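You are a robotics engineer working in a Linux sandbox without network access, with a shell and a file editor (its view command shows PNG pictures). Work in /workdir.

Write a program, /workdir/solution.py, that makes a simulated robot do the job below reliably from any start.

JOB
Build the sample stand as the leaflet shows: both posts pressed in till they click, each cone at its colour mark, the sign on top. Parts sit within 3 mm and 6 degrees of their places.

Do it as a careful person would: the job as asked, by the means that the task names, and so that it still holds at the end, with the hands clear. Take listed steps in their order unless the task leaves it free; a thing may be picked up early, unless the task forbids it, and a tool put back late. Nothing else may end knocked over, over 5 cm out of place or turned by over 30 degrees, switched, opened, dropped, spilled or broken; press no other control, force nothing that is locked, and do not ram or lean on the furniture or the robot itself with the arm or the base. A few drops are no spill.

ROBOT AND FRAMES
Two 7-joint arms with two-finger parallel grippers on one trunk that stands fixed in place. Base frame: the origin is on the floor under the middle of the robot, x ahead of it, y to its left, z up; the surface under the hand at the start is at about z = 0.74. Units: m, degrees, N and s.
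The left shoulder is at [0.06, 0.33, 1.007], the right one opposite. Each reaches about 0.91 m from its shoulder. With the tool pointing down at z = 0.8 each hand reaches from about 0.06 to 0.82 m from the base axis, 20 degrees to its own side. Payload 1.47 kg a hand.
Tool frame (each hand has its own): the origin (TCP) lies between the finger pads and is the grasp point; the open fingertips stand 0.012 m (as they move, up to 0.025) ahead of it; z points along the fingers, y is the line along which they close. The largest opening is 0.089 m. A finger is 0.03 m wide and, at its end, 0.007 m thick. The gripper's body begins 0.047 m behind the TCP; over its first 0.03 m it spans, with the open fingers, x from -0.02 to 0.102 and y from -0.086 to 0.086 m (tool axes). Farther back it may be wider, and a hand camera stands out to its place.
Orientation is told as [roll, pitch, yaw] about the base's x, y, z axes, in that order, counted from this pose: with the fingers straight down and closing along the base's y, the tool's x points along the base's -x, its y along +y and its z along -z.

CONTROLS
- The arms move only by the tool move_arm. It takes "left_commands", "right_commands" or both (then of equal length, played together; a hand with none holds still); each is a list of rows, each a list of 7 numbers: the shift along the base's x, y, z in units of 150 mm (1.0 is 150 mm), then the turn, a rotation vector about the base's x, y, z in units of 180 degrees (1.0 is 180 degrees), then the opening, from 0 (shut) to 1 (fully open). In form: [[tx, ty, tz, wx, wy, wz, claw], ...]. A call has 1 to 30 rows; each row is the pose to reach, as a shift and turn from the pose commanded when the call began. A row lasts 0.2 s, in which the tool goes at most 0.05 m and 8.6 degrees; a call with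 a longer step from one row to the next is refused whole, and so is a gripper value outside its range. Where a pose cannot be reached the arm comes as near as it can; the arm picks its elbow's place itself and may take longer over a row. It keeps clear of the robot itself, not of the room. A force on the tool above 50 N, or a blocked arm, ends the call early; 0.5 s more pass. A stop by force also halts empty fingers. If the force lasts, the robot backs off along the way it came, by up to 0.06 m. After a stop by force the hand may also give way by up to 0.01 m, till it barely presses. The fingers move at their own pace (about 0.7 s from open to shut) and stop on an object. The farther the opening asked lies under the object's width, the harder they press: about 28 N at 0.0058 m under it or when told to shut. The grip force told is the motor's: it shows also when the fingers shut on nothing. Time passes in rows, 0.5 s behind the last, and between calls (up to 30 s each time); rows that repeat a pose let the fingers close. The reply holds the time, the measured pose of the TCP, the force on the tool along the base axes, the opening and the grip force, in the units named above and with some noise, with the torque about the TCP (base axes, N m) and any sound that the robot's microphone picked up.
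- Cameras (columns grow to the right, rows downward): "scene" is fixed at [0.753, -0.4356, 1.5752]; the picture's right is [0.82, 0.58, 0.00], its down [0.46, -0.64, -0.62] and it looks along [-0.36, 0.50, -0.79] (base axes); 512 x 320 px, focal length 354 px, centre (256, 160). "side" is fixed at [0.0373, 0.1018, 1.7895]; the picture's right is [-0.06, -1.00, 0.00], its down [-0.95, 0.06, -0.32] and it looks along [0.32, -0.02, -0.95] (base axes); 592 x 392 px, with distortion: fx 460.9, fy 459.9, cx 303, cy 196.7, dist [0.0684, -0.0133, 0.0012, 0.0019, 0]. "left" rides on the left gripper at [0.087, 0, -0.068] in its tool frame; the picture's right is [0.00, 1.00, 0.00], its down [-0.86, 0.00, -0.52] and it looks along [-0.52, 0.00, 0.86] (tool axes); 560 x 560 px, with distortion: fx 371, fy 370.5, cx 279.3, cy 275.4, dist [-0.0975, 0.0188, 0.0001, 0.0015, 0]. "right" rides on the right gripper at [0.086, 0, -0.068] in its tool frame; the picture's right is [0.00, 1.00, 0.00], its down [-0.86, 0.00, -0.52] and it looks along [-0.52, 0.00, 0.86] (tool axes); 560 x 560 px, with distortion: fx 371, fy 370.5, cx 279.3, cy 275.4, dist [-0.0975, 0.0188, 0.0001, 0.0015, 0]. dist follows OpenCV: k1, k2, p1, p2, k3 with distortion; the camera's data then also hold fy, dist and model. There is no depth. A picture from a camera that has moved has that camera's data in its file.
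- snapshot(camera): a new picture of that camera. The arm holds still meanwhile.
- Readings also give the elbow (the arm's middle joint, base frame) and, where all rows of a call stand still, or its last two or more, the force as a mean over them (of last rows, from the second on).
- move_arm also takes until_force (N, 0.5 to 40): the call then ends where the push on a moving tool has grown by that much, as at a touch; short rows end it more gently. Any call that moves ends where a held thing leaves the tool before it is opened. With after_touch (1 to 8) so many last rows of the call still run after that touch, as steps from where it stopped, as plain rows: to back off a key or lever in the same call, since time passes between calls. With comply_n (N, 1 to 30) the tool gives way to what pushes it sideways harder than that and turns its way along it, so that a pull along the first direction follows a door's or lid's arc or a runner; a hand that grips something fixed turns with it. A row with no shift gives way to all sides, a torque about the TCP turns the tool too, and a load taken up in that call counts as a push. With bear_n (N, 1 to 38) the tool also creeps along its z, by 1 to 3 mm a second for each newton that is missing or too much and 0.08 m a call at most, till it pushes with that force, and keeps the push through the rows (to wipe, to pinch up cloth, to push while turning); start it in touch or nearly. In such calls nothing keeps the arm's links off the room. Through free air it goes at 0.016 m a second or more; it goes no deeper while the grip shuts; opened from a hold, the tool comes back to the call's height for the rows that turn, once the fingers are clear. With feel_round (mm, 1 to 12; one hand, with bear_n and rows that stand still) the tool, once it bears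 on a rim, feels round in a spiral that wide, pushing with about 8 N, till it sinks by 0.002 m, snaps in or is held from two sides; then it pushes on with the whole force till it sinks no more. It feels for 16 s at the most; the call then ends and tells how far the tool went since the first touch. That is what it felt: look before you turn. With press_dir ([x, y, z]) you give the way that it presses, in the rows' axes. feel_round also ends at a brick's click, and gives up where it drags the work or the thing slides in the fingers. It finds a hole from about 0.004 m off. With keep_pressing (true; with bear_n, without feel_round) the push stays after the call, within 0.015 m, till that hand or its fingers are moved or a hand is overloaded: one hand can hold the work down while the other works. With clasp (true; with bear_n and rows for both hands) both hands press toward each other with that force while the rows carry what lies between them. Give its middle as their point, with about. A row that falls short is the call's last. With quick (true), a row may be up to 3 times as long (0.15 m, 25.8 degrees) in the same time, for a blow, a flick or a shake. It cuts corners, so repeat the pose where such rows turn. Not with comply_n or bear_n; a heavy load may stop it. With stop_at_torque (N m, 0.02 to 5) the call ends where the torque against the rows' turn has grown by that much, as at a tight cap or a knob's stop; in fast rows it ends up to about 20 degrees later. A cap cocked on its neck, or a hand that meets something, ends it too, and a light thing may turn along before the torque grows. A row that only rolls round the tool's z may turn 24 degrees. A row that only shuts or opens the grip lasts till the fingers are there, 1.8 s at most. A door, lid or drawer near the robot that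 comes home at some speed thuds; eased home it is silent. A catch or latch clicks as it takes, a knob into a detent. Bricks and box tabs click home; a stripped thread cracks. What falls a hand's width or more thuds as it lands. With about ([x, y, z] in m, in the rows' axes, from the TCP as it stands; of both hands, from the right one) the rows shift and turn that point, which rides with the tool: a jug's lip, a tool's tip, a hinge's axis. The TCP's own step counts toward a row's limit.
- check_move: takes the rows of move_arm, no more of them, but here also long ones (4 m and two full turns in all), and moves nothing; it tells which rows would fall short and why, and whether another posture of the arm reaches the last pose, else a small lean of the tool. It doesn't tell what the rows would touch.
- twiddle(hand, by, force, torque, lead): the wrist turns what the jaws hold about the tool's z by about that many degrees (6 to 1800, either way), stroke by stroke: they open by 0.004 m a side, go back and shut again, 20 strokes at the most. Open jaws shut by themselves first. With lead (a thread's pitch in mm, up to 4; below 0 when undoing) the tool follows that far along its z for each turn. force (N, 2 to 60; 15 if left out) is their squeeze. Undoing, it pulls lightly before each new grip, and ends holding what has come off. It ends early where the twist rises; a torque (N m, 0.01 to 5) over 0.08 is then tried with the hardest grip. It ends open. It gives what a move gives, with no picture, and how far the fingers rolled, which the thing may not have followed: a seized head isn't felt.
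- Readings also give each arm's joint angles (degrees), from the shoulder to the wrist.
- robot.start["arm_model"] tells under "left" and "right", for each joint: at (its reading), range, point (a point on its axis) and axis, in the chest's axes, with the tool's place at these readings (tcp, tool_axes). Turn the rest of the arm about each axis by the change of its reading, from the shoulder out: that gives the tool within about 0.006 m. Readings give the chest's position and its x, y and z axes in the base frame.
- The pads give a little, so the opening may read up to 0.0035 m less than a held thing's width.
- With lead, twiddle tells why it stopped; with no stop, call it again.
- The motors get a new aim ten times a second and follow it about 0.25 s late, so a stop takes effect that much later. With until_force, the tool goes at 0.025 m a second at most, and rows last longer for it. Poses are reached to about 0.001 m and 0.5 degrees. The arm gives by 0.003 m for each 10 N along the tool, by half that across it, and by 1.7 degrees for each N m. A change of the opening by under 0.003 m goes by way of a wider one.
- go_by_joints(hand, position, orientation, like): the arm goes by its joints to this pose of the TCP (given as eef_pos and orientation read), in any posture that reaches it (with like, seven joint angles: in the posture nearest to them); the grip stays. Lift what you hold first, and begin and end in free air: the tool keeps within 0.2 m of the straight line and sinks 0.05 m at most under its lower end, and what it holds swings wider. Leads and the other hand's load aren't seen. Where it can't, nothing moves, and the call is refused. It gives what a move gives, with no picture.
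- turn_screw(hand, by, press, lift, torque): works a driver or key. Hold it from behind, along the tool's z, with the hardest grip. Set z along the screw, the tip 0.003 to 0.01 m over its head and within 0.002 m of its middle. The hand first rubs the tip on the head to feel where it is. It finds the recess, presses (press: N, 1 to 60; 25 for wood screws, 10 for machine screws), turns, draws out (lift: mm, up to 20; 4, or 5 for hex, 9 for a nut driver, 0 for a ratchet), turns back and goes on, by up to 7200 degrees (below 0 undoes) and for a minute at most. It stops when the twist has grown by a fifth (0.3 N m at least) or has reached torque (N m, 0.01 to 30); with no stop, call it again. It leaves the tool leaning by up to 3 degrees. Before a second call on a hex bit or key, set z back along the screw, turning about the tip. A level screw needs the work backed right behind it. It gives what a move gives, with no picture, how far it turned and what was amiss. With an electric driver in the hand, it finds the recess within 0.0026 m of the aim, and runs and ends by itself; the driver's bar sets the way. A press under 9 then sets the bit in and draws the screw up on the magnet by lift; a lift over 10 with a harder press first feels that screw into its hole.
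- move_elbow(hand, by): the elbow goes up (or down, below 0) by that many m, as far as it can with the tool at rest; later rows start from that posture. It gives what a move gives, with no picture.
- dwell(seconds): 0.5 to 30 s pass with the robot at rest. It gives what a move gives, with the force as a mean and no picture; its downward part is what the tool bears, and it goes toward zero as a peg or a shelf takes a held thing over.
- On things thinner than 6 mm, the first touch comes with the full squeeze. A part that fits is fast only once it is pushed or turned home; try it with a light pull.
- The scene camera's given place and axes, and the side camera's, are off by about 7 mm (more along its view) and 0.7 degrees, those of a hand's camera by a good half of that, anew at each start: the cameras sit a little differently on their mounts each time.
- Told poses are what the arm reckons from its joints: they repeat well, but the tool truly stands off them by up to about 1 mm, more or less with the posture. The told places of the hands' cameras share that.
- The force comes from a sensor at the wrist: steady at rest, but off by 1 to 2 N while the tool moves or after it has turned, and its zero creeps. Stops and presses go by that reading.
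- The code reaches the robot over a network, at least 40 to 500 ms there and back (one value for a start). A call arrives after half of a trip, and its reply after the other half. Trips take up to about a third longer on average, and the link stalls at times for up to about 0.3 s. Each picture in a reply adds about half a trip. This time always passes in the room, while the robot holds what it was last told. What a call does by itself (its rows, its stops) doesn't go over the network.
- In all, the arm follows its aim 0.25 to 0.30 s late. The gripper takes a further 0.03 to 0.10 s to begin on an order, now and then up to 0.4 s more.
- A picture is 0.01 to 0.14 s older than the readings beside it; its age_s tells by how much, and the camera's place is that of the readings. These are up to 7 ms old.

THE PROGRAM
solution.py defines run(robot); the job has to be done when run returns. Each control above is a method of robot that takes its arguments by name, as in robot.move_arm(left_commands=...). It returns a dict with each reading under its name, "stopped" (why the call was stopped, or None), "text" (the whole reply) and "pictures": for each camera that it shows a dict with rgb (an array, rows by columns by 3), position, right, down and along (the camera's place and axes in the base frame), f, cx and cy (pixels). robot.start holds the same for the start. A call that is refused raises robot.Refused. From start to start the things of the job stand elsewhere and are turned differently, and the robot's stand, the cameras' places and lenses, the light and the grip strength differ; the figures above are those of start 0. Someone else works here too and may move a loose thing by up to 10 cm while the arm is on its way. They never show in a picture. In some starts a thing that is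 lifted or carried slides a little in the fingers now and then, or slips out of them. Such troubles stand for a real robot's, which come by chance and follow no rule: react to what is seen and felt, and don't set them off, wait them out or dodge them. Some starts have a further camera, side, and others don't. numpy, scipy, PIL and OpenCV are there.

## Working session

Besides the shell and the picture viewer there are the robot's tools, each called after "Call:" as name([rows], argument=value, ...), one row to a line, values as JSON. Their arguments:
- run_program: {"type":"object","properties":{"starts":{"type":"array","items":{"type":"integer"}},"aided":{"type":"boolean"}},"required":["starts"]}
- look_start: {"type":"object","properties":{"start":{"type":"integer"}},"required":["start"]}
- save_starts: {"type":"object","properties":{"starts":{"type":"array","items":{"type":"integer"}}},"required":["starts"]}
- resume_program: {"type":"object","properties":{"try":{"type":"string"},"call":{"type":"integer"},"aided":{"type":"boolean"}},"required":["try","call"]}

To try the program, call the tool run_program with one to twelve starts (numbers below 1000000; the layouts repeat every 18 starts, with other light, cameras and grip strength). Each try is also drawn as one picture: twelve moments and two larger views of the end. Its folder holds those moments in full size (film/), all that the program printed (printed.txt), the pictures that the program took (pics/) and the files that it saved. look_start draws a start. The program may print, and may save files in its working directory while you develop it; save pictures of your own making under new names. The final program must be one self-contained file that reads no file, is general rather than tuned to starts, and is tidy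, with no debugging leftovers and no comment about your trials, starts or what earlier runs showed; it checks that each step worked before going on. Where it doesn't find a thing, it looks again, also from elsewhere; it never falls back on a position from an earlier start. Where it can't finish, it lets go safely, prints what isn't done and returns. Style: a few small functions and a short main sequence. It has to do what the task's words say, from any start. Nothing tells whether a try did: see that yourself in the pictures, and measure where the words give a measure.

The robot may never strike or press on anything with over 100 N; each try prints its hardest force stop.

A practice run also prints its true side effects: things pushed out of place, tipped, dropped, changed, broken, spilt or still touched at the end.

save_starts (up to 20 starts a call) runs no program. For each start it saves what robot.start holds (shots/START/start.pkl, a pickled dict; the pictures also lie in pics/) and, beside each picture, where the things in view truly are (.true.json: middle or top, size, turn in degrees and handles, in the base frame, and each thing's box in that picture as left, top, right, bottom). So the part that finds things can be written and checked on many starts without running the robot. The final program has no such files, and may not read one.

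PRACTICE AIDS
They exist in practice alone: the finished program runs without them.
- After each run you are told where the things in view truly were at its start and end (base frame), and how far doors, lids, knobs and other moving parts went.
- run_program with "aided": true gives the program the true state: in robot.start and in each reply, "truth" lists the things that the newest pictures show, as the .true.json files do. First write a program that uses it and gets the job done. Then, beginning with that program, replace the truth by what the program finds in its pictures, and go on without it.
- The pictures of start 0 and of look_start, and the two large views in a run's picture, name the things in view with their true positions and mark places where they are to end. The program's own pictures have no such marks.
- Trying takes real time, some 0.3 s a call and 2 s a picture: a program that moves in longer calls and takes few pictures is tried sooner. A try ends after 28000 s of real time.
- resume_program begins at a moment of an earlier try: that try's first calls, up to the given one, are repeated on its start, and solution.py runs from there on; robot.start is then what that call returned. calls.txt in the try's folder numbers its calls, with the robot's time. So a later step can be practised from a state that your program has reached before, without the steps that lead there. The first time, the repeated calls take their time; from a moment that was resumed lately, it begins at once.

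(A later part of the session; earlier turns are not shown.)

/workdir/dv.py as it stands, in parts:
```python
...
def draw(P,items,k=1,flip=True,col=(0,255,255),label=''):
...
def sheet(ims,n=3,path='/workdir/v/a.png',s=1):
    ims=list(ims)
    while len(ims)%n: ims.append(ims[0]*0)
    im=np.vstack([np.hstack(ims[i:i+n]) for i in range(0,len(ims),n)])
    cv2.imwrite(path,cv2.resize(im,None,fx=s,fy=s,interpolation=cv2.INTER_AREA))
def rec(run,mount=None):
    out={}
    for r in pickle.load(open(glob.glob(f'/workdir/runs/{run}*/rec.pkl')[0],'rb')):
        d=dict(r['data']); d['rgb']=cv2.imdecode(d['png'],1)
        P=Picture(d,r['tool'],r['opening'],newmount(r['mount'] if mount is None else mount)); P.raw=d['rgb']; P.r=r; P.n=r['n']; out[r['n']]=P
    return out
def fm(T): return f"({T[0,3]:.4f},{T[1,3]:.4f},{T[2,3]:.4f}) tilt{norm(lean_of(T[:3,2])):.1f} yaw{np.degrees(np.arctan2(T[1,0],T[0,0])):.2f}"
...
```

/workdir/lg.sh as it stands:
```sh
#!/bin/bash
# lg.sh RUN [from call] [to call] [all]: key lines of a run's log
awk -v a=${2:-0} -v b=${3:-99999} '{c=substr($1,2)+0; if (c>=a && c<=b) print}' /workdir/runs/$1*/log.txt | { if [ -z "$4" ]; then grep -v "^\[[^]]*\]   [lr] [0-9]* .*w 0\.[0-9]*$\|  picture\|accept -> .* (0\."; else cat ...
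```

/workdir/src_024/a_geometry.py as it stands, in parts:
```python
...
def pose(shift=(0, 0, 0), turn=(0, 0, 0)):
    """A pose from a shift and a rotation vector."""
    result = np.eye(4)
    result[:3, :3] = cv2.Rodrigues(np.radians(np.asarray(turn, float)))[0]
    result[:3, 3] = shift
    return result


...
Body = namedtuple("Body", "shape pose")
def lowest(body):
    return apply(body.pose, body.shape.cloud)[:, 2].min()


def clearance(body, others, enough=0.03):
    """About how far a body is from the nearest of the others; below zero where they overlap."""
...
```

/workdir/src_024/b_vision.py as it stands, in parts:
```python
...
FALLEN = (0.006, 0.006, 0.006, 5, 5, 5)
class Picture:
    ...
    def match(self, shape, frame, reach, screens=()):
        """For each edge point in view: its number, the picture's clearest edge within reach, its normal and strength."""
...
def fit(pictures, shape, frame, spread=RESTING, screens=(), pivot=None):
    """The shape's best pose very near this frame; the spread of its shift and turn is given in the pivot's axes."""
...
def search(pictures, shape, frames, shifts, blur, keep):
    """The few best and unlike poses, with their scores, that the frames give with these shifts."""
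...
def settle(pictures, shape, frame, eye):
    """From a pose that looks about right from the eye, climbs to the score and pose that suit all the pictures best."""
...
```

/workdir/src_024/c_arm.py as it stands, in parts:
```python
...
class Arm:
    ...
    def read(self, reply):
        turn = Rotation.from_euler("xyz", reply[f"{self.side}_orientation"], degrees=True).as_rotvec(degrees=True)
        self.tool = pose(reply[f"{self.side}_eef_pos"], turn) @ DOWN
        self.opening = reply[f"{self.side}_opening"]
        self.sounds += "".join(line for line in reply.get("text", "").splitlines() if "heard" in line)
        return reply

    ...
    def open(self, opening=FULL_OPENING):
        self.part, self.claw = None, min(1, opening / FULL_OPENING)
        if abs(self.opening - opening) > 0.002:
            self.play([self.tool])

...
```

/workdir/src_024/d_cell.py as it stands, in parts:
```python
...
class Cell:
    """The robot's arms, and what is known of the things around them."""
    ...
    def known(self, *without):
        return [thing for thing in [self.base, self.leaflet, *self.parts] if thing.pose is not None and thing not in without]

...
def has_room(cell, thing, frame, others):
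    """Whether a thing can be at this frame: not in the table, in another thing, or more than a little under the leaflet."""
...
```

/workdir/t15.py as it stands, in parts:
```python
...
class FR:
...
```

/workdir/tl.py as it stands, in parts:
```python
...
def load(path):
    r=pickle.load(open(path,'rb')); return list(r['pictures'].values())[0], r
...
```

```bash
cd /workdir && ls runs/024_start26 runs/024_start26/film; grep -n "DROP\|=====" runs/024_start26/log.txt runs/024_start33/log.txt runs/024_start27/log.txt runs/024_start31/log.txt; cat t44.py
```

```text
runs/024_start26:
calls.txt
film
film.png
log.txt
pics
printed.txt
rec.pkl
solution.py
text.txt

runs/024_start26/film:
00_0s.png
01_32s.png
02_64s.png
03_100s.png
04_124s.png
05_179s.png
06_256s.png
07_321s.png
08_416s.png
09_518s.png
10_678s.png
11_822s.png
runs/024_start26/log.txt:70:[32 87s cpu26] mount =========== post 1
runs/024_start26/log.txt:93:[47 119s cpu28] DROP post 1 0.88 (0.4347,-0.1383,0.8730) tilt0.0 yaw-29.9
runs/024_start26/log.txt:337:[127 323s cpu90] mount =========== post 2
runs/024_start26/log.txt:382:[152 362s cpu93] mount =========== hole plate
runs/024_start26/log.txt:404:[166 381s cpu94] DROP hole plate 0.86 (0.3001,-0.0299,0.9447) tilt0.0 yaw90.1
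runs/024_start26/log.txt:488:[202 466s cpu113] mount =========== cone 1
runs/024_start26/log.txt:543:[229 523s cpu118] mount =========== cone 2
runs/024_start26/log.txt:571:[243 544s cpu121] DROP cone 2 0.76 (0.4345,-0.0303,0.9917) tilt0.0 yaw29.9
runs/024_start33/log.txt:75:[33 99s cpu25] mount =========== post 1
runs/024_start33/log.txt:98:[48 136s cpu27] DROP post 1 0.45 (0.4680,0.0770,0.8748) tilt0.2 yaw-19.7
runs/024_start33/log.txt:246:[99 273s cpu60] mount =========== post 2
runs/024_start33/log.txt:291:[124 321s cpu63] mount =========== hole plate
runs/024_start33/log.txt:355:[158 393s cpu69] DROP hole plate 0.54 (0.2968,0.0672,0.8993) tilt0.1 yaw90.0
runs/024_start33/log.txt:462:[207 506s cpu76] mount =========== cone 1
runs/024_start33/log.txt:517:[234 574s cpu81] mount =========== cone 2
runs/024_start33/log.txt:545:[248 600s cpu84] DROP cone 2 0.64 (0.4179,-0.0444,0.9918) tilt0.1 yaw11.1
runs/024_start33/log.txt:654:[302 751s cpu116] mount =========== cone 3
runs/024_start33/log.txt:702:[328 809s cpu120] mount =========== sign
runs/024_start33/log.txt:722:[342 832s cpu121] DROP sign 0.45 (0.3265,-0.0456,0.9014) tilt0.7 yaw90.5
runs/024_start27/log.txt:73:[32 98s cpu31] mount =========== post 1
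runs/024_start27/log.txt:126:[57 163s cpu34] mount =========== post 2
runs/024_start27/log.txt:152:[73 192s cpu36] DROP post 2 0.72 (0.4355,0.0286,0.8738) tilt0.0 yaw0.1
runs/024_start31/log.txt:70:[32 93s cpu26] mount =========== post 1
runs/024_start31/log.txt:93:[47 126s cpu28] DROP post 1 0.52 (0.5114,-0.0057,0.8745) tilt0.1 yaw-16.6
runs/024_start31/log.txt:242:[105 266s cpu61] mount =========== post 2
runs/024_start31/log.txt:287:[130 306s cpu64] mount =========== hole plate
runs/024_start31/log.txt:309:[144 327s cpu65] DROP hole plate 0.92 (0.3495,-0.0299,0.9447) tilt0.0 yaw90.0
runs/024_start31/log.txt:393:[180 416s cpu86] mount =========== cone 1
runs/024_start31/log.txt:424:[195 441s cpu89] DROP cone 1 0.31 (0.4795,-0.2879,0.9940) tilt0.3 yaw-33.3
runs/024_start31/log.txt:542:[250 564s cpu99] mount =========== cone 2
runs/024_start31/log.txt:568:[266 591s cpu103] DROP cone 2 0.25 (0.3976,-0.2800,0.9775) tilt0.2 yaw-2.4
runs/024_start31/log.txt:649:[300 658s cpu109] mount =========== cone 3
runs/024_start31/log.txt:671:[314 679s cpu111] DROP cone 3 0.93 (0.4851,-0.0920,0.9276) tilt0.0 yaw0.0
from dv import *
ims=[]
for run,name,ns in (('017_start18','post 2',(28,29)),('017_start19','cone 1',(69,70)),('017_start25','post 1',(21,22))):
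    R=rec(run)
    for n in ns:
        P=R[n]; T=[T for m in range(n,n+4) for a,T,s in R[m].r['known'] if a==name][0]
        ims.append(draw(P,[(shape_of(name),T)],1,label=f'{run} {n}')); print(run,n,fm(T),T[:3,2].round(2))
sheet([ims[i] for i in (0,2,4,1,3,5)],3,s=0.85)
```

```bash
cd /workdir && cat > t45.py <<'E'
import glob,re
for d in sorted(glob.glob('runs/*/log.txt')):
    L=open(d).read().split('\n')
    for i,l in enumerate(L):
        if 'TROUBLE it slipped' in l or ('left the tool' in l):
            pass
    # natural: opening collapses w/o DROP in previous 6 lines
    last=None
    for i,l in enumerate(L):
        m=re.match(r'\[(\d+) .*?\]   ([lr]) (\d+) (.*?) ?\[([-\d., e]+)\] \[.*? w ([\d.]+)(.*)',l)
        if m and 'left the' in m[7] and not any('DROP' in x for x in L[max(0,i-5):i+1]):
            part=[x for x in L[:i] if '=====' in x][-1].split('= ')[-1]
            prev=[x for x in L[max(0,i-12):i] if re.match(r'\[(\d+) .*?\]   ([lr]) ',x)][-2:]
            print(d.split('/')[1],part,'|',l[:150].replace('stopped in row','STOP'))
            for p in prev: print('      prev',p[:120])
E
python t45.py
```

```text
009_start0 post 1 | [47 125s cpu33]   l 13  [0.4346, 0.0113, 0.9228] [-0.1, 0.0, 60.3] F [-0.2, -0.1, -0.1] w 0.0 STOP 13 (left hand): the held thing left the t
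      prev [43 119s cpu33]   l 1  [0.4945, 0.3112, 0.8867] [-0.1, -0.1, 124.6] F [0.0, -0.1, -0.1] w 0.0129
      prev [44 121s cpu33]   l 4  [0.4944, 0.3109, 0.9268] [-0.1, -0.1, 124.6] F [0.1, 0.0, -0.5] w 0.0129
011_start9 post 1 | [46 121s cpu27]   l 13  [0.4578, -0.0851, 0.9217] [0.7, 0.8, 46.1] F [0.7, -0.1, -2.4] w 0.0 STOP 9 (left hand): the held thing left the too
      prev [42 116s cpu27]   l 1  [0.4959, 0.1106, 0.8853] [0.2, 0.2, 47.6] F [0.0, -0.2, -0.6] w 0.0128
      prev [43 118s cpu27]   l 4  [0.495, 0.111, 0.9254] [0.2, 0.2, 47.6] F [0.1, -0.2, -0.4] w 0.0128
013_start10 sign | [198 410s cpu42]   r 11  [0.3543, 0.0074, 0.985] [0.2, 1.4, -89.8] F [-0.1, 0.1, 0.2] w 0.0 heard: thud STOP 11 (right hand): the held thing
      prev [194 405s cpu42]   r 1  [0.2894, -0.1425, 0.7951] [-0.2, 0.5, -90.3] F [-1.0, -0.1, 2.0] w 0.004
      prev [195 406s cpu42]   r 4  [0.2898, -0.1423, 0.8346] [-0.2, 0.2, -90.3] F [0.1, 0.2, -0.5] w 0.004
013_start16 cone 2 | [190 362s cpu46]   r 17  [0.4526, -0.1127, 1.0387] [0.2, 0.1, 169.7] F [0.0, -0.2, -0.3] w 0.0 heard: thud STOP 17 (right hand): the held th
      prev [186 355s cpu45]   r 1  [0.4713, -0.3227, 0.834] [-0.1, -0.4, -105.0] F [0.0, 0.2, -0.2] w 0.052
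      prev [187 357s cpu45]   r 4  [0.4709, -0.3226, 0.8744] [-0.1, -0.4, -105.0] F [0.0, -0.3, -0.3] w 0.052
014_start13 post 1 | [93 252s cpu61]   l 20  [0.4809, -0.1186, 0.9234] [-1.6, 4.7, 69.2] F [-0.9, -0.1, -0.5] w 0.0 STOP 15 (left hand): the held thing left the 
      prev [89 242s cpu60]   r 18  [0.32, -0.4694, 1.08] [0.0, -0.2, -74.8] F [0.4, 0.0, 0.0] w 0.0344
      prev [92 248s cpu61]   l 21  [0.4694, -0.055, 0.9248] [18.1, 11.1, 150.4] F [-0.2, 0.2, -0.2] w 0.0127
024_start26 post 1 | [73 201s cpu60]   r 20  [0.4444, -0.0127, 0.9572] [-20.9, -0.6, 173.2] F [0.6, -0.4, -0.2] w 0.0 heard: thud STOP 20 (right hand): the held 
      prev [69 193s cpu58]   r 1  [0.4388, -0.086, 0.8119] [7.7, -13.4, -104.1] F [0.0, 0.0, 0.0] w 0.0216
      prev [70 194s cpu58]   r 4  [0.4383, -0.0854, 0.8519] [7.7, -13.4, -104.1] F [0.1, 0.1, -0.4] w 0.0216
024_start29 sign | [227 522s cpu85]   r 14  [0.3118, -0.1239, 0.8356] [-0.1, 0.1, -90.6] F [0.1, -0.3, -0.2] w 0.0 STOP 1 (right hand): the held thing left the
      prev [225 520s cpu85]   r 1  [0.3121, -0.1234, 0.7955] [-0.3, 0.3, -90.7] F [-0.4, 0.1, 0.0] w 0.004
      prev [226 521s cpu85]   r 4  [0.3118, -0.1239, 0.8357] [-0.1, 0.1, -90.6] F [-0.1, 0.0, -0.2] w 0.0
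024_start33 hole plate | [136 346s cpu64]   l 4  [0.2895, 0.1724, 0.8188] [-0.1, 0.1, 90.4] F [0.3, 0.2, 0.3] w 0.0 STOP 4 (left hand): the held thing left the tool;
      prev [134 342s cpu64]   l 4 {'until_force': 8} [0.2897, 0.1721, 0.7779] [0.0, 0.0, 90.4] F [0.0, 0.6, 0.1] w 0.0757
      prev [135 344s cpu64]   l 1  [0.2896, 0.1721, 0.7778] [0.0, 0.0, 90.4] F [0.1, 0.4, 0.3] w 0.0581
024_start33 sign | [369 892s cpu126]   r 5  [0.4347, 0.0584, 0.9877] [0.0, -1.8, -90.0] F [-0.2, 0.0, -0.6] w 0.0 heard: thud STOP 5 (right hand): the held thi
      prev [364 884s cpu125]   r 4  [0.3135, -0.0374, 0.8355] [0.2, 0.2, -89.9] F [-0.1, 0.2, -0.8] w 0.0039
      prev [367 888s cpu125]   r 10  [0.354, 0.0574, 0.9875] [-0.2, -1.4, -89.9] F [-0.2, 0.0, -0.7] w 0.0039
```

```bash
cd /workdir && W=200 ./lg.sh 024_start26 243 260 | head -60; cat > t46.py <<'E'
from dv import *
run=sys.argv[1]; R=rec(run); ns=[int(a) for a in sys.argv[2:]]
sheet([draw(R[n],[],1,label=str(n)) for n in ns],3,s=0.8)
E
python t46.py 024_start26 71 72 73 74 75 78
```

```text
[243] DROP cone 2 0.76 (0.4345,-0.0303,0.9917) yaw29.9
[244]   r 14  [0.4351, -0.0305, 0.9414] [0.0, -0.5, -60.5] F [-0.1, 0.4, 0.0] w 0.0 heard: thud
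[245] travel TROUBLE it slipped out of the fingers
[245] fit_in TROUBLE it slipped out of the fingers
[248] track -> CONE (0.4349,-0.0312,0.8220) yaw-90.1 share 0.17 views 0.7
[248] accept -> cone 2 False of 0.17/0.7
[250] track -> SIGN (0.3040,-0.1931,0.7791) yaw85.4 share 0.64 views 1.0
[250] track -> CONE (0.4465,-0.0158,0.8217) tilt0.2 yaw-90.0 share 0.22 views 0.6
[250] accept -> cone 2 False of 0.22/0.6
[250] accept -> cone 2 False of 0.28/2.0 0.26/1.9 0.25/1.8 0.23/1.1 0.21/1.8
[250] accept -> cone 2 False of 0.58/1.0 0.54/1.3 0.48/0.8 0.45/1.1 0.39/1.3
[250] accept -> cone 2 False of 0.37/0.6 0.36/0.6 0.34/2.0 0.33/0.6 0.32/1.0
[252] track -> CONE (0.5665,-0.2304,0.8005) yaw-4.9 share 0.64 views 1.0
[252] track -> SIGN (0.3041,-0.1934,0.7791) yaw85.5 share 0.86 views 0.9
[252] track -> CONE (0.6659,-0.2082,0.7716) tilt76.1 yaw-72.6 share 0.15 views 0.8
[252] accept -> cone 2 False of 0.15/0.8
[252] accept -> cone 2 False of 0.25/1.7 0.24/2.3 0.22/2.7 0.21/2.0 0.21/1.0
[252] accept -> cone 2 False of 0.43/2.2 0.41/1.4 0.41/1.9 0.39/1.4 0.32/1.5
[252] accept -> cone 2 False of 0.38/0.5 0.29/2.5 0.28/2.3 0.25/2.9 0.24/2.4
[252] accept -> cone 2 False of 0.75/0.9 0.59/0.7 0.37/2.7 0.36/2.7 0.36/1.5
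[255] track -> CONE (0.5671,-0.2316,0.8009) yaw-4.9 share 0.79 views 1.0
[255] track -> SIGN (0.3039,-0.1931,0.7791) yaw85.5 share 0.76 views 0.9
[255] track -> CONE (0.4238,-0.0217,0.8215) tilt0.7 yaw-94.0 share 0.34 views 0.7
[255] accept -> cone 2 False of 0.34/0.7
[255] accept -> cone 2 False of 0.33/1.2 0.32/1.7 0.28/1.1 0.28/1.7 0.24/1.8
[255] accept -> cone 2 False of 0.54/2.1 0.50/1.7 0.35/1.6 0.34/1.4 0.34/1.4
[255] accept -> cone 2 False of 0.70/1.4 0.37/1.5 0.35/1.9 0.31/1.3 0.28/1.7
[255] accept -> cone 2 False of 0.57/1.4 0.48/1.2 0.47/1.9 0.38/2.7 0.36/2.4
[257] track -> CONE (0.5681,-0.2321,0.8012) yaw-4.9 share 0.74 views 0.9
[257] track -> CONE (0.4290,-0.0172,0.8224) tilt0.1 yaw-92.1 share 0.29 views 0.6
[257] accept -> cone 2 False of 0.29/0.6
[257] accept -> cone 2 False of 0.33/2.1 0.30/1.7 0.23/1.7 0.23/1.9 0.18/2.5
[257] accept -> cone 2 False of 0.48/2.3 0.38/1.7 0.38/2.1 0.34/2.0 0.34/1.4
[257] accept -> cone 2 False of 0.77/1.7 0.75/2.1 0.39/2.2 0.39/2.0 0.36/2.3
[257] accept -> cone 2 False of 0.57/1.3 0.57/1.2 0.48/1.3 0.48/1.4 0.47/0.9
[259] track -> CONE (0.5671,-0.2324,0.8012) yaw-4.9 share 0.80 views 1.0
[259] track -> SIGN (0.3042,-0.1928,0.7790) yaw85.4 share 0.64 views 1.0
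[259] track -> CONE (0.4406,-0.0371,0.8217) tilt0.2 yaw-90.1 share 0.33 views 0.7
[259] accept -> cone 2 False of 0.33/0.7
[259] accept -> cone 2 False of 0.31/2.6 0.30/1.5 0.25/1.2 0.24/1.3 0.23/2.1
[259] accept -> cone 2 False of 0.63/1.5 0.44/2.0 0.44/1.7 0.43/2.5 0.42/1.6
[259] accept -> cone 2 False of 0.88/0.8 0.76/1.5 0.57/2.1 0.54/1.0 0.36/1.0
[259] accept -> cone 2 False of 0.72/0.5 0.69/0.3 0.67/0.3 0.64/1.0 0.46/2.3
```

View /workdir/v/a.png

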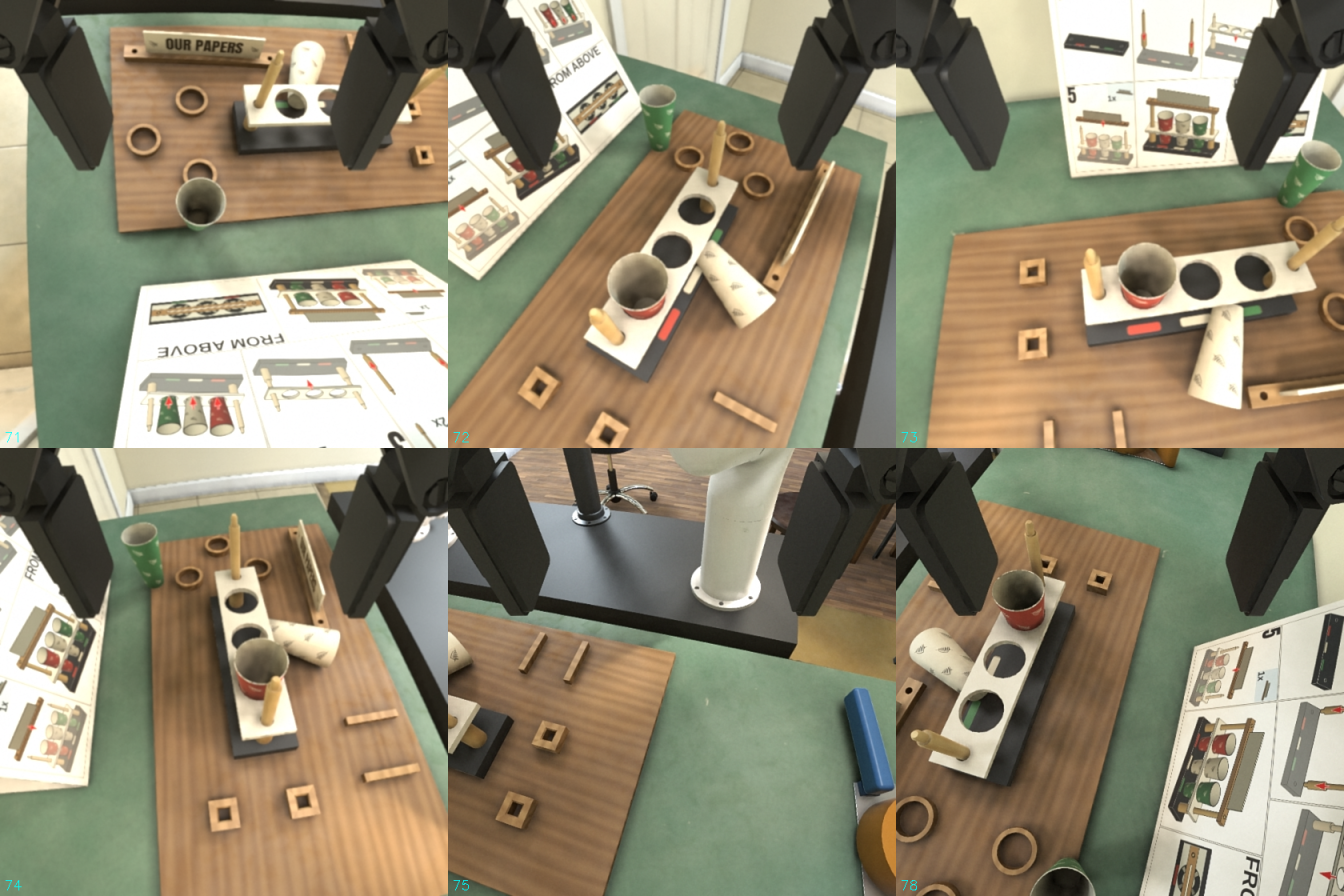

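```bash
cd /workdir && awk '{c=substr($1,2)+0; if (c>=255 && c<=259) print}' runs/024_start26/log.txt | cut -c1-150 | grep -v "   r "; grep -A7 "calibrate ->" runs/024_start26/log.txt | grep "tint\|calib"; cat t15.py
```

```text
[255 606s cpu157]   picture 72
[255 606s cpu158] track -> CONE (0.5671,-0.2316,0.8009) tilt0.0 yaw-4.9 share 0.79 views 1.0
[255 606s cpu158] tint -> -0.32
[255 606s cpu158] mark_of -> 2
[255 606s cpu158] accept -> cone 3 (0.5671,-0.2316,0.8009) tilt0.0 yaw-4.9 of 0.79/1.0
[255 606s cpu158] track -> SIGN (0.3039,-0.1931,0.7791) tilt0.0 yaw85.5 share 0.76 views 0.9
[255 606s cpu158] accept -> sign (0.3039,-0.1931,0.7791) tilt0.0 yaw85.5 of 0.76/0.9
[255 606s cpu158] track -> CONE (0.4238,-0.0217,0.8215) tilt0.7 yaw-94.0 share 0.34 views 0.7
[255 606s cpu158] accept -> cone 2 False of 0.34/0.7
[255 606s cpu159] accept -> cone 2 False of 0.33/1.2 0.32/1.7 0.28/1.1 0.28/1.7 0.24/1.8
[255 606s cpu163] accept -> cone 2 False of 0.54/2.1 0.50/1.7 0.35/1.6 0.34/1.4 0.34/1.4
[255 606s cpu167] accept -> cone 2 False of 0.70/1.4 0.37/1.5 0.35/1.9 0.31/1.3 0.28/1.7
[255 606s cpu177] accept -> cone 2 False of 0.57/1.4 0.48/1.2 0.47/1.9 0.38/2.7 0.36/2.4
[257 629s cpu177]   picture 73
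[257 629s cpu177] track -> CONE (0.5681,-0.2321,0.8012) tilt0.0 yaw-4.9 share 0.74 views 0.9
[257 629s cpu177] tint -> -0.33
[257 629s cpu177] mark_of -> 2
[257 629s cpu177] accept -> cone 3 (0.5681,-0.2321,0.8012) tilt0.0 yaw-4.9 of 0.74/0.9
[257 629s cpu177] track -> CONE (0.4290,-0.0172,0.8224) tilt0.1 yaw-92.1 share 0.29 views 0.6
[257 629s cpu177] accept -> cone 2 False of 0.29/0.6
[257 629s cpu178] accept -> cone 2 False of 0.33/2.1 0.30/1.7 0.23/1.7 0.23/1.9 0.18/2.5
[257 629s cpu183] accept -> cone 2 False of 0.48/2.3 0.38/1.7 0.38/2.1 0.34/2.0 0.34/1.4
[257 629s cpu186] accept -> cone 2 False of 0.77/1.7 0.75/2.1 0.39/2.2 0.39/2.0 0.36/2.3
[257 629s cpu196] accept -> cone 2 False of 0.57/1.3 0.57/1.2 0.48/1.3 0.48/1.4 0.47/0.9
[259 652s cpu196]   picture 74
[259 652s cpu197] track -> CONE (0.5671,-0.2324,0.8012) tilt0.0 yaw-4.9 share 0.80 views 1.0
[259 652s cpu197] tint -> -0.31
[259 652s cpu197] mark_of -> 2
[259 652s cpu197] accept -> cone 3 (0.5671,-0.2324,0.8012) tilt0.0 yaw-4.9 of 0.80/1.0
[259 652s cpu197] track -> SIGN (0.3042,-0.1928,0.7790) tilt0.0 yaw85.4 share 0.64 views 1.0
[259 652s cpu197] accept -> sign (0.3042,-0.1928,0.7790) tilt0.0 yaw85.4 of 0.64/1.0
[259 652s cpu197] track -> CONE (0.4406,-0.0371,0.8217) tilt0.2 yaw-90.1 share 0.33 views 0.7
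[259 652s cpu197] accept -> cone 2 False of 0.33/0.7
[259 652s cpu198] accept -> cone 2 False of 0.31/2.6 0.30/1.5 0.25/1.2 0.24/1.3 0.23/2.1
[259 652s cpu202] accept -> cone 2 False of 0.63/1.5 0.44/2.0 0.44/1.7 0.43/2.5 0.42/1.6
[259 652s cpu206] accept -> cone 2 False of 0.88/0.8 0.76/1.5 0.57/2.1 0.54/1.0 0.36/1.0
[259 652s cpu217] accept -> cone 2 False of 0.72/0.5 0.69/0.3 0.67/0.3 0.64/1.0 0.46/2.3
[17 40s cpu4] calibrate -> [-3.   0.3  5.9] [-0.03  0.09 -0.28] (0.4349,-0.0300,0.7617) tilt0.0 yaw-89.9
[17 40s cpu4] tint -> 0.8
[17 40s cpu4] tint -> 0.05
[17 40s cpu4] tint -> -0.39
[30 82s cpu16] calibrate -> [-0.6  1.1 -0.4] [ 0.18  0.01 -0.06] (0.4344,-0.0306,0.7612) tilt0.0 yaw-90.0
[30 82s cpu16] tint -> 0.7
[30 82s cpu16] tint -> 0.0
[30 82s cpu16] tint -> -0.36
[32 87s cpu26] tint -> 0.1
from dv import *
class FR:
    Refused=RuntimeError
    def __init__(s,n): s.start=pickle.load(open(f'shots/{n}/start.pkl','rb'))
def setup(run):
    R=rec(run); P=R[max(R)]; c=Cell(FR(0))
    for a in c.arms: a.tool=a.home; a.reaches=lambda w: True
    for t in [c.base,c.leaflet,*c.parts]:
        for n,T,s in P.r['known']:
            if n==t.name: t.pose,t.seated=T,s
    return c
def test(c,p):
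    t0=time.time()
    try: arm,g,tool=plan_pick(c,p)
    except Trouble as e: print(p.name,e); return
    print(p.name,fm(p.pose),'|',arm.side,[x is g for x in p.kind.grips].index(True),fm(tool@DOWN),f'{time.time()-t0:.0f}s')
    if not seat_holds(c,arm,p,g):
        for a,g2,b in list(meetings(c,arm,p,g))[:2]:
            print('   ',fm(a@DOWN),int(arm.angles(a)[2]),[x is g2 for x in p.kind.grips].index(True),fm(b@DOWN),int(c.other(arm).angles(b)[2]),round(clearance(hand(a,g.width),[hand(b,g2.width+.024)]),3))
if __name__=='__main__':
    c=setup('009_start3')
    for p in c.cones+[c.sign]: test(c,p)
    c.sign.pose=pose((0.31,-0.096,0.761),(0,0,100))@pose(turn=(100,0,0)); test(c,c.sign)
    c=setup('009_start0'); p=c.posts[0]; p.pose=pose((0.4,-0.023,0.7805),(0,0,-105))@pose(turn=(0,99,0)); test(c,p); test(c,c.cones[1])
```

```bash
cd /workdir && cat > t47.py <<'E'
from dv import *
from t15 import FR
def cell_at(P):
    c=Cell(FR(0))
    for a in c.arms: a.tool=a.home; a.reaches=lambda w: True
    for t in [c.base,c.leaflet,*c.parts]:
        for n,T,s in P.r['known']:
            if n==t.name: t.pose,t.seated=T,s
    return c
if __name__=='__main__':
    run,name=sys.argv[1:3]; R=rec(run); ns=[int(a) for a in sys.argv[3:]]; ps=[R[n] for n in ns]
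    c=cell_at(ps[-1]); th=[t for t in c.parts if t.name==name][0]; others=c.known(th); ims=[]
    for finder in (find_standing,find_fallen):
      for lying in (0,1):
        t0=time.time(); S=sorted(finder(ps,th.shape,th.kind.rests[lying],others),key=lambda s:-s.share)[:3]
        for s in S:
            b=Body(th.shape,s.pose)
            print(finder.__name__,lying,fm(s.pose),f'{s.share:.2f}/{s.views:.1f}',has_room(c,th,s.pose,others),round(lowest(b),3),[(o.name,round(clearance(b,[o]),3)) for o in others if clearance(b,[o])<0.005])
        if finder is find_fallen: ims+= [draw(P,[(th.shape,S[0].pose)],1,label=f'{P.n} {lying}') for P in ps]
    sheet(ims,len(ps),s=0.8)
E
python t47.py 024_start26 "cone 2" 71 72 73
```

```text
find_standing 0 (0.6774,-0.0283,0.7902) tilt0.8 yaw-3.01 0.33/2.1 True 0.74 [('leaflet', np.float64(-0.017))]
find_standing 0 (0.6816,-0.0506,0.7892) tilt0.5 yaw-1.51 0.30/1.7 True 0.739 [('leaflet', np.float64(-0.019))]
find_standing 0 (0.3957,0.1560,0.8013) tilt0.2 yaw4.56 0.23/1.7 True 0.751 []
find_standing 1 (0.3627,-0.0481,0.7780) tilt83.9 yaw151.48 0.48/2.3 False 0.756 [('base', np.float64(-0.014))]
find_standing 1 (0.6773,0.0527,0.7593) tilt83.4 yaw86.54 0.38/1.7 True 0.737 [('leaflet', np.float64(-0.02))]
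find_standing 1 (0.5065,-0.2634,0.7622) tilt84.2 yaw102.81 0.38/2.1 True 0.74 []
find_fallen 0 (0.5669,-0.2308,0.8025) tilt0.9 yaw21.68 0.75/1.6 False 0.752 [('cone 3', np.float64(-0.023))]
find_fallen 0 (0.5656,-0.2294,0.8040) tilt0.3 yaw22.08 0.75/1.6 False 0.754 [('cone 3', np.float64(-0.021))]
find_fallen 0 (0.6950,-0.0255,0.8660) tilt7.1 yaw-23.06 0.39/2.2 True 0.814 [('leaflet', np.float64(0.004))]
find_fallen 1 (0.6825,0.0415,0.7511) tilt90.2 yaw172.24 0.57/1.3 False 0.724 [('leaflet', np.float64(-0.025))]
find_fallen 1 (0.6826,0.0450,0.7522) tilt88.4 yaw109.66 0.57/1.2 False 0.726 [('leaflet', np.float64(-0.023))]
find_fallen 1 (0.7455,0.0422,0.8789) tilt87.5 yaw4.67 0.48/1.3 False 0.854 [('leaflet', np.float64(-0.023))]
```

View /workdir/v/a.png

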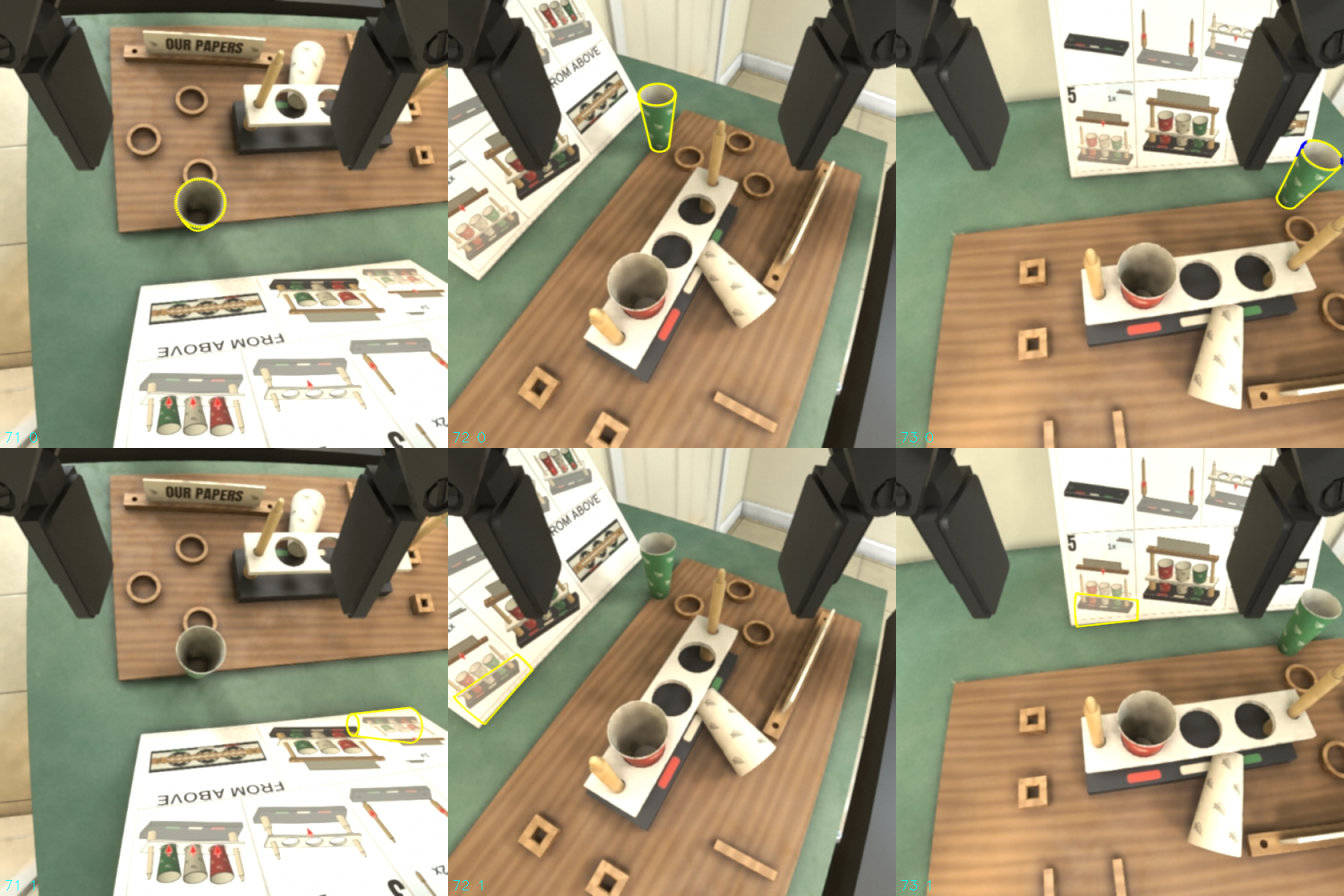

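```bash
cd /workdir && grep -n "picture" runs/024_start33/log.txt | awk '{c=substr($1,index($1,"[")+1)+0; if (c>=367) print}' | head -20; python t46.py 024_start33 107 108 109 110 111 114
```

```text
764:[368 888s cpu125]   picture 103
772:[372 898s cpu126]   picture 104
776:[374 903s cpu126]   picture 105
783:[376 926s cpu144]   picture 106
791:[378 961s cpu184]   picture 107
799:[380 995s cpu224]   picture 108
807:[382 1030s cpu265]   picture 109
814:[384 1058s cpu289]   picture 110
822:[386 1093s cpu330]   picture 111
831:[389 1131s cpu372]   picture 112
835:[391 1136s cpu372]   picture 113
843:[393 1170s cpu408]   picture 114
852:[396 1210s cpu455]   picture 115
856:[398 1214s cpu456]   picture 116
864:[400 1248s cpu496]   picture 117
872:[402 1282s cpu535]   picture 118
```

View /workdir/v/a.png

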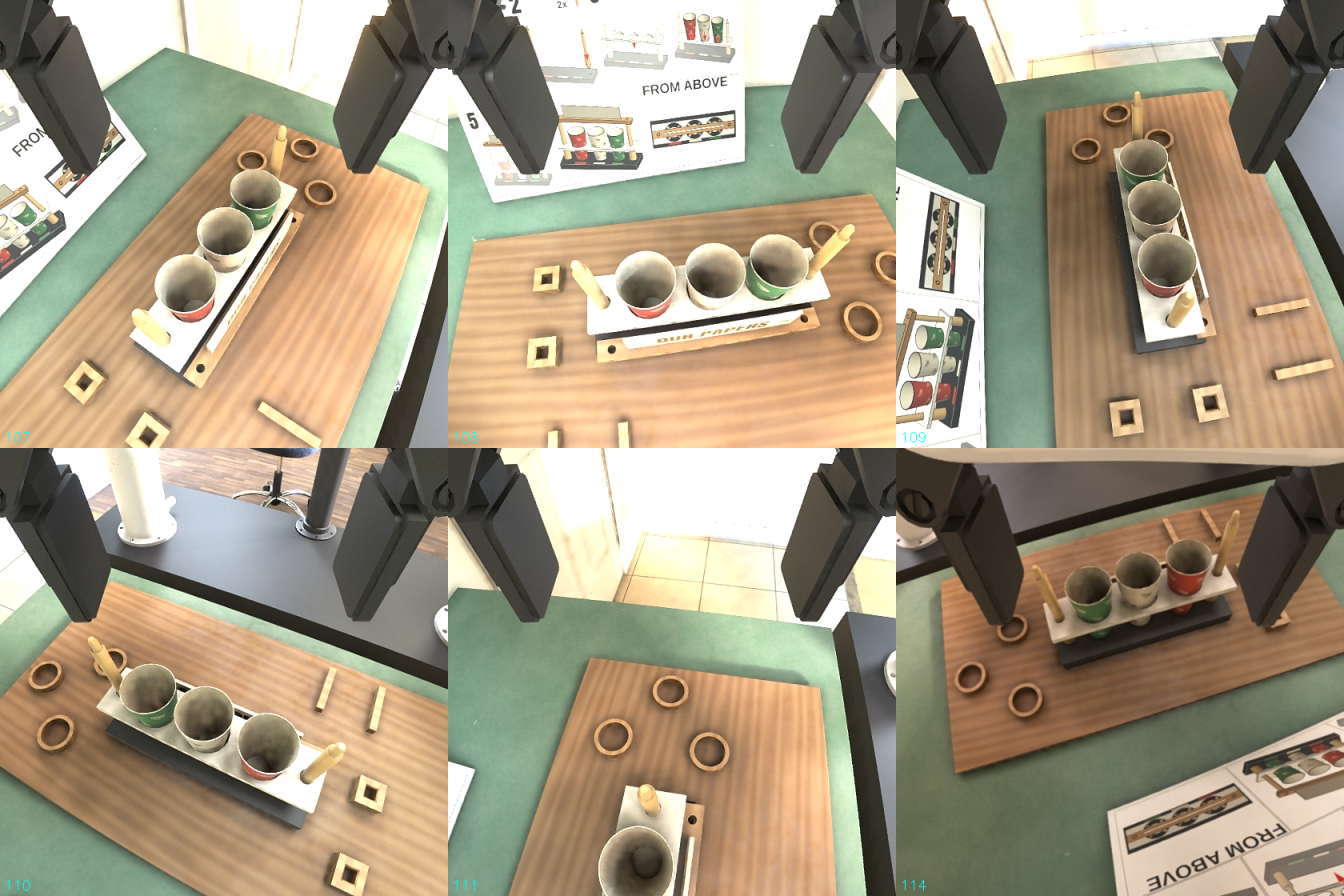

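```bash
cd /workdir && nproc && free -g | head -2 && cat > t48.py <<'E'
"""collect fall events: (run, part, first picture, pictures till found, pose found)"""
from dv import *
import re
ev=[]
for d in sorted(glob.glob('runs/*/log.txt')):
    run=d.split('/')[1]
    if int(run[:3])<13 or not os.path.exists(f'runs/{run}/rec.pkl'): continue
    L=open(d).read().split('\n')
    R=None; part=None; i=0
    while i<len(L):
        l=L[i]
        if '=====' in l: part=l.split('= ')[-1]
        if 'TROUBLE it slipped' in l and 'TROUBLE it slipped' not in L[i-1]:
            pics=[]; j=i; found=None
            while j<len(L):
                m=re.search(r'  picture (\d+)',L[j])
                if m: pics.append(int(m[1]))
                if 'is_seated' in L[j] or 'nowhere' in L[j]: break
                j+=1
            R=R or pickle.load(open(f'runs/{run}/rec.pkl','rb'))
            T=None
            if j<len(L) and 'is_seated' in L[j] and pics[-1]<len(R):
                T=next((T for n,T,s in R[pics[-1]]['known'] if n==part),None)
            ev.append(dict(run=run,part=part,pics=pics,T=T)); print(len(ev)-1,run,part,pics[:1],len(pics),T is not None and fm(T))
        i+=1
pickle.dump(ev,open('falls.pkl','wb'))
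E
python t48.py
```

```text
2
               total        used        free      shared  buff/cache   available
Mem:               3           0           3           0           0           3
0 013_start10 sign [56] 3 (0.3356,-0.0712,0.7776) tilt0.0 yaw90.78
1 013_start16 cone 2 [54] 3 (0.4524,-0.1912,0.8027) tilt0.0 yaw1.48
2 014_start11 post 1 [19] 3 (0.5766,0.1027,0.7597) tilt100.8 yaw-123.94
3 014_start11 post 2 [36] 3 (0.4395,0.0570,0.7809) tilt92.4 yaw-173.07
4 014_start11 sign [78] 3 (0.3254,-0.1138,0.7791) tilt0.0 yaw89.01
5 014_start12 hole plate [31] 3 (0.2937,0.0242,0.7692) tilt0.0 yaw90.43
6 014_start12 cone 2 [55] 3 (0.4340,-0.1435,0.8228) tilt3.4 yaw37.01
7 014_start12 cone 3 [68] 3 (0.4132,-0.2445,0.7742) tilt82.6 yaw146.99
8 014_start12 sign [89] 3 (0.3417,-0.1017,0.7790) tilt0.0 yaw88.62
9 014_start13 post 1 [19] 3 (0.4704,-0.1396,0.7812) tilt96.3 yaw26.09
10 014_start13 post 1 [30] 3 (0.4742,-0.0305,0.7823) tilt92.9 yaw-5.98
11 014_start13 post 2 [47] 3 (0.4783,0.1880,0.7614) tilt92.9 yaw-69.56
12 014_start15 hole plate [31] 3 (0.2911,0.1361,0.7674) tilt0.0 yaw90.21
13 014_start15 cone 2 [51] 3 (0.4353,-0.0440,0.8209) tilt3.6 yaw10.55
14 014_start15 cone 3 [70] 3 (0.4929,-0.0684,0.8028) tilt0.0 yaw4.52
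15 014_start15 sign [83] 3 (0.3056,-0.0024,0.7618) tilt96.4 yaw-92.14
16 017_start18 post 2 [25] 3 (0.4894,0.2344,0.7619) tilt93.0 yaw114.85
17 017_start19 post 2 [25] 6 (0.4227,0.0604,0.7824) tilt92.9 yaw164.43
18 017_start19 hole plate [45] 3 (0.2933,0.0619,0.7677) tilt0.0 yaw90.36
19 017_start19 cone 1 [67] 3 (0.4018,-0.1814,0.7748) tilt83.0 yaw165.09
20 017_start20 post 1 [27] 3 (0.6847,0.1392,0.7563) tilt85.8 yaw-22.24
21 017_start20 post 2 [44] 3 (0.5049,0.3103,0.8360) tilt0.0 yaw-4.55
22 017_start20 hole plate [57] 3 (0.3950,0.1580,0.7854) tilt13.5 yaw90.32
23 017_start20 cone 2 [86] 1 (0.5357,0.1216,0.8223) tilt0.0 yaw-90.04
24 017_start20 sign [97] 3 (0.4053,0.0113,0.7780) tilt0.0 yaw89.67
25 017_start21 post 1 [19] 3 (0.6000,0.0346,0.7558) tilt86.1 yaw150.15
26 017_start21 post 2 [36] 3 (0.4049,0.2603,0.8366) tilt0.0 yaw2.92
27 017_start21 sign [78] 3 (0.3173,-0.0680,0.7790) tilt0.0 yaw97.30
28 017_start22 post 1 [19] 4 (0.4247,-0.1028,0.7743) tilt102.3 yaw96.92
29 017_start22 post 2 [37] 3 (0.4243,0.1671,0.7827) tilt92.4 yaw-168.73
30 017_start22 hole plate [54] 3 (0.2938,0.1812,0.7679) tilt0.0 yaw90.19
31 017_start23 hole plate [31] 3 (0.2904,0.1027,0.7680) tilt0.0 yaw89.61
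32 017_start23 cone 1 [45] 3 (0.5350,-0.0868,0.7751) tilt82.6 yaw41.36
33 017_start23 cone 3 [68] 3 (0.4967,-0.1671,0.8036) tilt0.0 yaw-3.26
34 017_start23 sign [81] 3 (0.2975,-0.1637,0.7783) tilt0.0 yaw89.51
35 017_start24 post 1 [19] 3 (0.6750,0.1594,0.7606) tilt99.9 yaw-177.49
36 017_start24 cone 2 [55] 3 (0.4315,-0.2116,0.8036) tilt0.0 yaw0.06
37 017_start25 post 1 [19] 2 (0.4367,-0.0909,0.8394) tilt0.0 yaw-93.96
38 024_start26 post 1 [19] 3 (0.4274,-0.1584,0.7792) tilt99.2 yaw117.19
39 024_start26 post 1 [26] 3 (0.4384,0.0013,0.7803) tilt93.4 yaw-77.56
40 024_start26 hole plate [49] 3 (0.2960,0.0093,0.7836) tilt12.5 yaw86.19
41 024_start26 cone 2 [69] 14 False
42 024_start27 post 2 [25] 3 (0.3327,0.0214,0.7625) tilt92.8 yaw91.30
43 024_start28 post 2 [25] 3 (0.4049,0.1595,0.8364) tilt0.0 yaw1.43
44 024_start28 hole plate [38] 3 (0.2979,-0.0186,0.7899) tilt12.5 yaw89.94
45 024_start28 cone 1 [52] 3 (0.3950,-0.1794,0.7731) tilt82.9 yaw170.09
46 024_start28 cone 3 [79] 4 (0.4326,-0.0940,0.8252) tilt10.1 yaw5.54
47 024_start28 sign [93] 3 (0.3395,-0.0605,0.7786) tilt0.0 yaw89.35
48 024_start29 cone 3 [50] 5 (0.4337,-0.0911,0.8259) tilt23.1 yaw48.27
49 024_start30 hole plate [31] 3 (0.2969,-0.0259,0.7895) tilt9.9 yaw90.25
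50 024_start30 cone 3 [63] 3 (0.4304,-0.3018,0.7727) tilt83.4 yaw-159.52
51 024_start31 post 1 [19] 3 (0.5042,-0.0283,0.7822) tilt92.8 yaw142.24
52 024_start31 hole plate [42] 3 (0.3506,-0.0099,0.7883) tilt13.1 yaw92.90
53 024_start31 cone 1 [56] 3 (0.4288,-0.3585,0.7650) tilt83.7 yaw-134.10
54 024_start31 cone 2 [73] 3 (0.3915,-0.2786,0.8026) tilt0.0 yaw2.95
55 024_start31 cone 3 [86] 3 (0.3824,-0.2414,0.7727) tilt83.8 yaw74.85
56 024_start32 post 1 [25] 3 (0.5720,0.0987,0.7600) tilt100.4 yaw153.01
57 024_start32 cone 3 [80] 3 (0.6199,-0.0651,0.7616) tilt84.7 yaw47.20
58 024_start32 sign [97] 3 (0.3214,-0.0543,0.7786) tilt0.0 yaw89.16
59 024_start33 post 1 [19] 3 (0.4638,0.0128,0.7829) tilt92.5 yaw-0.26
60 024_start33 hole plate [48] 3 (0.2945,0.1042,0.7682) tilt0.0 yaw89.94
61 024_start33 cone 2 [72] 4 (0.3455,-0.0892,0.7812) tilt79.7 yaw-120.06
62 024_start33 sign [96] 3 (0.3134,-0.0754,0.7779) tilt0.0 yaw90.02
63 024_start33 sign [104] 15 False
```

```bash
cd /workdir && cat > t49.py <<'E'
from t47 import *
ev=pickle.load(open('falls.pkl','rb')); ims=[]
for k,seeds,ns in ((41,[pose((0.364,-0.045,0.785),(0,0,y))@pose(turn=(0,t,0)) for y in (195,205) for t in (95,105)],(71,72,73)),(63,[pose((0.396,0.02,0.798),(0,0,90))],(107,108,111))):
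    e=ev[k]; R=rec(e['run']); ps=[R[n] for n in ns]; c=cell_at(ps[-1]); th=[t for t in c.parts if t.name==e['part']][0]
    S=[fit(ps,th.shape,settle(ps,th.shape,s,ps[-1].camera[:3,3])[1],FALLEN,c.known(th)) for s in seeds]+[fit(ps,th.shape,s,FALLEN,c.known(th)) for s in seeds]
    for s in S: print(fm(s.pose),round(s.share,2),round(s.views,1),has_room(c,th,s.pose,c.known(th)))
    s=max(S,key=lambda s:s.share); e['T']=s.pose; ims+=[draw(P,[(th.shape,s.pose)],1,label=str(P.n)) for P in ps]
pickle.dump(ev,open('falls.pkl','wb')); sheet(ims,3,s=0.8)
E
python t49.py
```

```text
(0.3582,-0.0227,0.7853) tilt103.0 yaw60.16 0.21 2.4 True
(0.3564,-0.0270,0.7721) tilt91.2 yaw-85.96 0.29 2.3 False
(0.3499,-0.0445,0.7300) tilt99.9 yaw-72.58 0.21 1.5 False
(0.3570,-0.0292,0.7663) tilt116.8 yaw26.90 0.24 2.4 False
(0.3656,-0.0457,0.7844) tilt96.6 yaw14.49 0.12 1.8 True
(0.3667,-0.0444,0.7854) tilt105.9 yaw15.17 0.15 1.6 True
(0.3654,-0.0429,0.7833) tilt94.6 yaw23.80 0.13 2.0 True
(0.3649,-0.0448,0.7859) tilt102.5 yaw24.85 0.14 2.0 True
(0.3955,0.0200,0.8011) tilt0.4 yaw90.30 0.71 2.2 True
(0.3956,0.0194,0.8000) tilt0.3 yaw90.25 0.76 2.2 True
```

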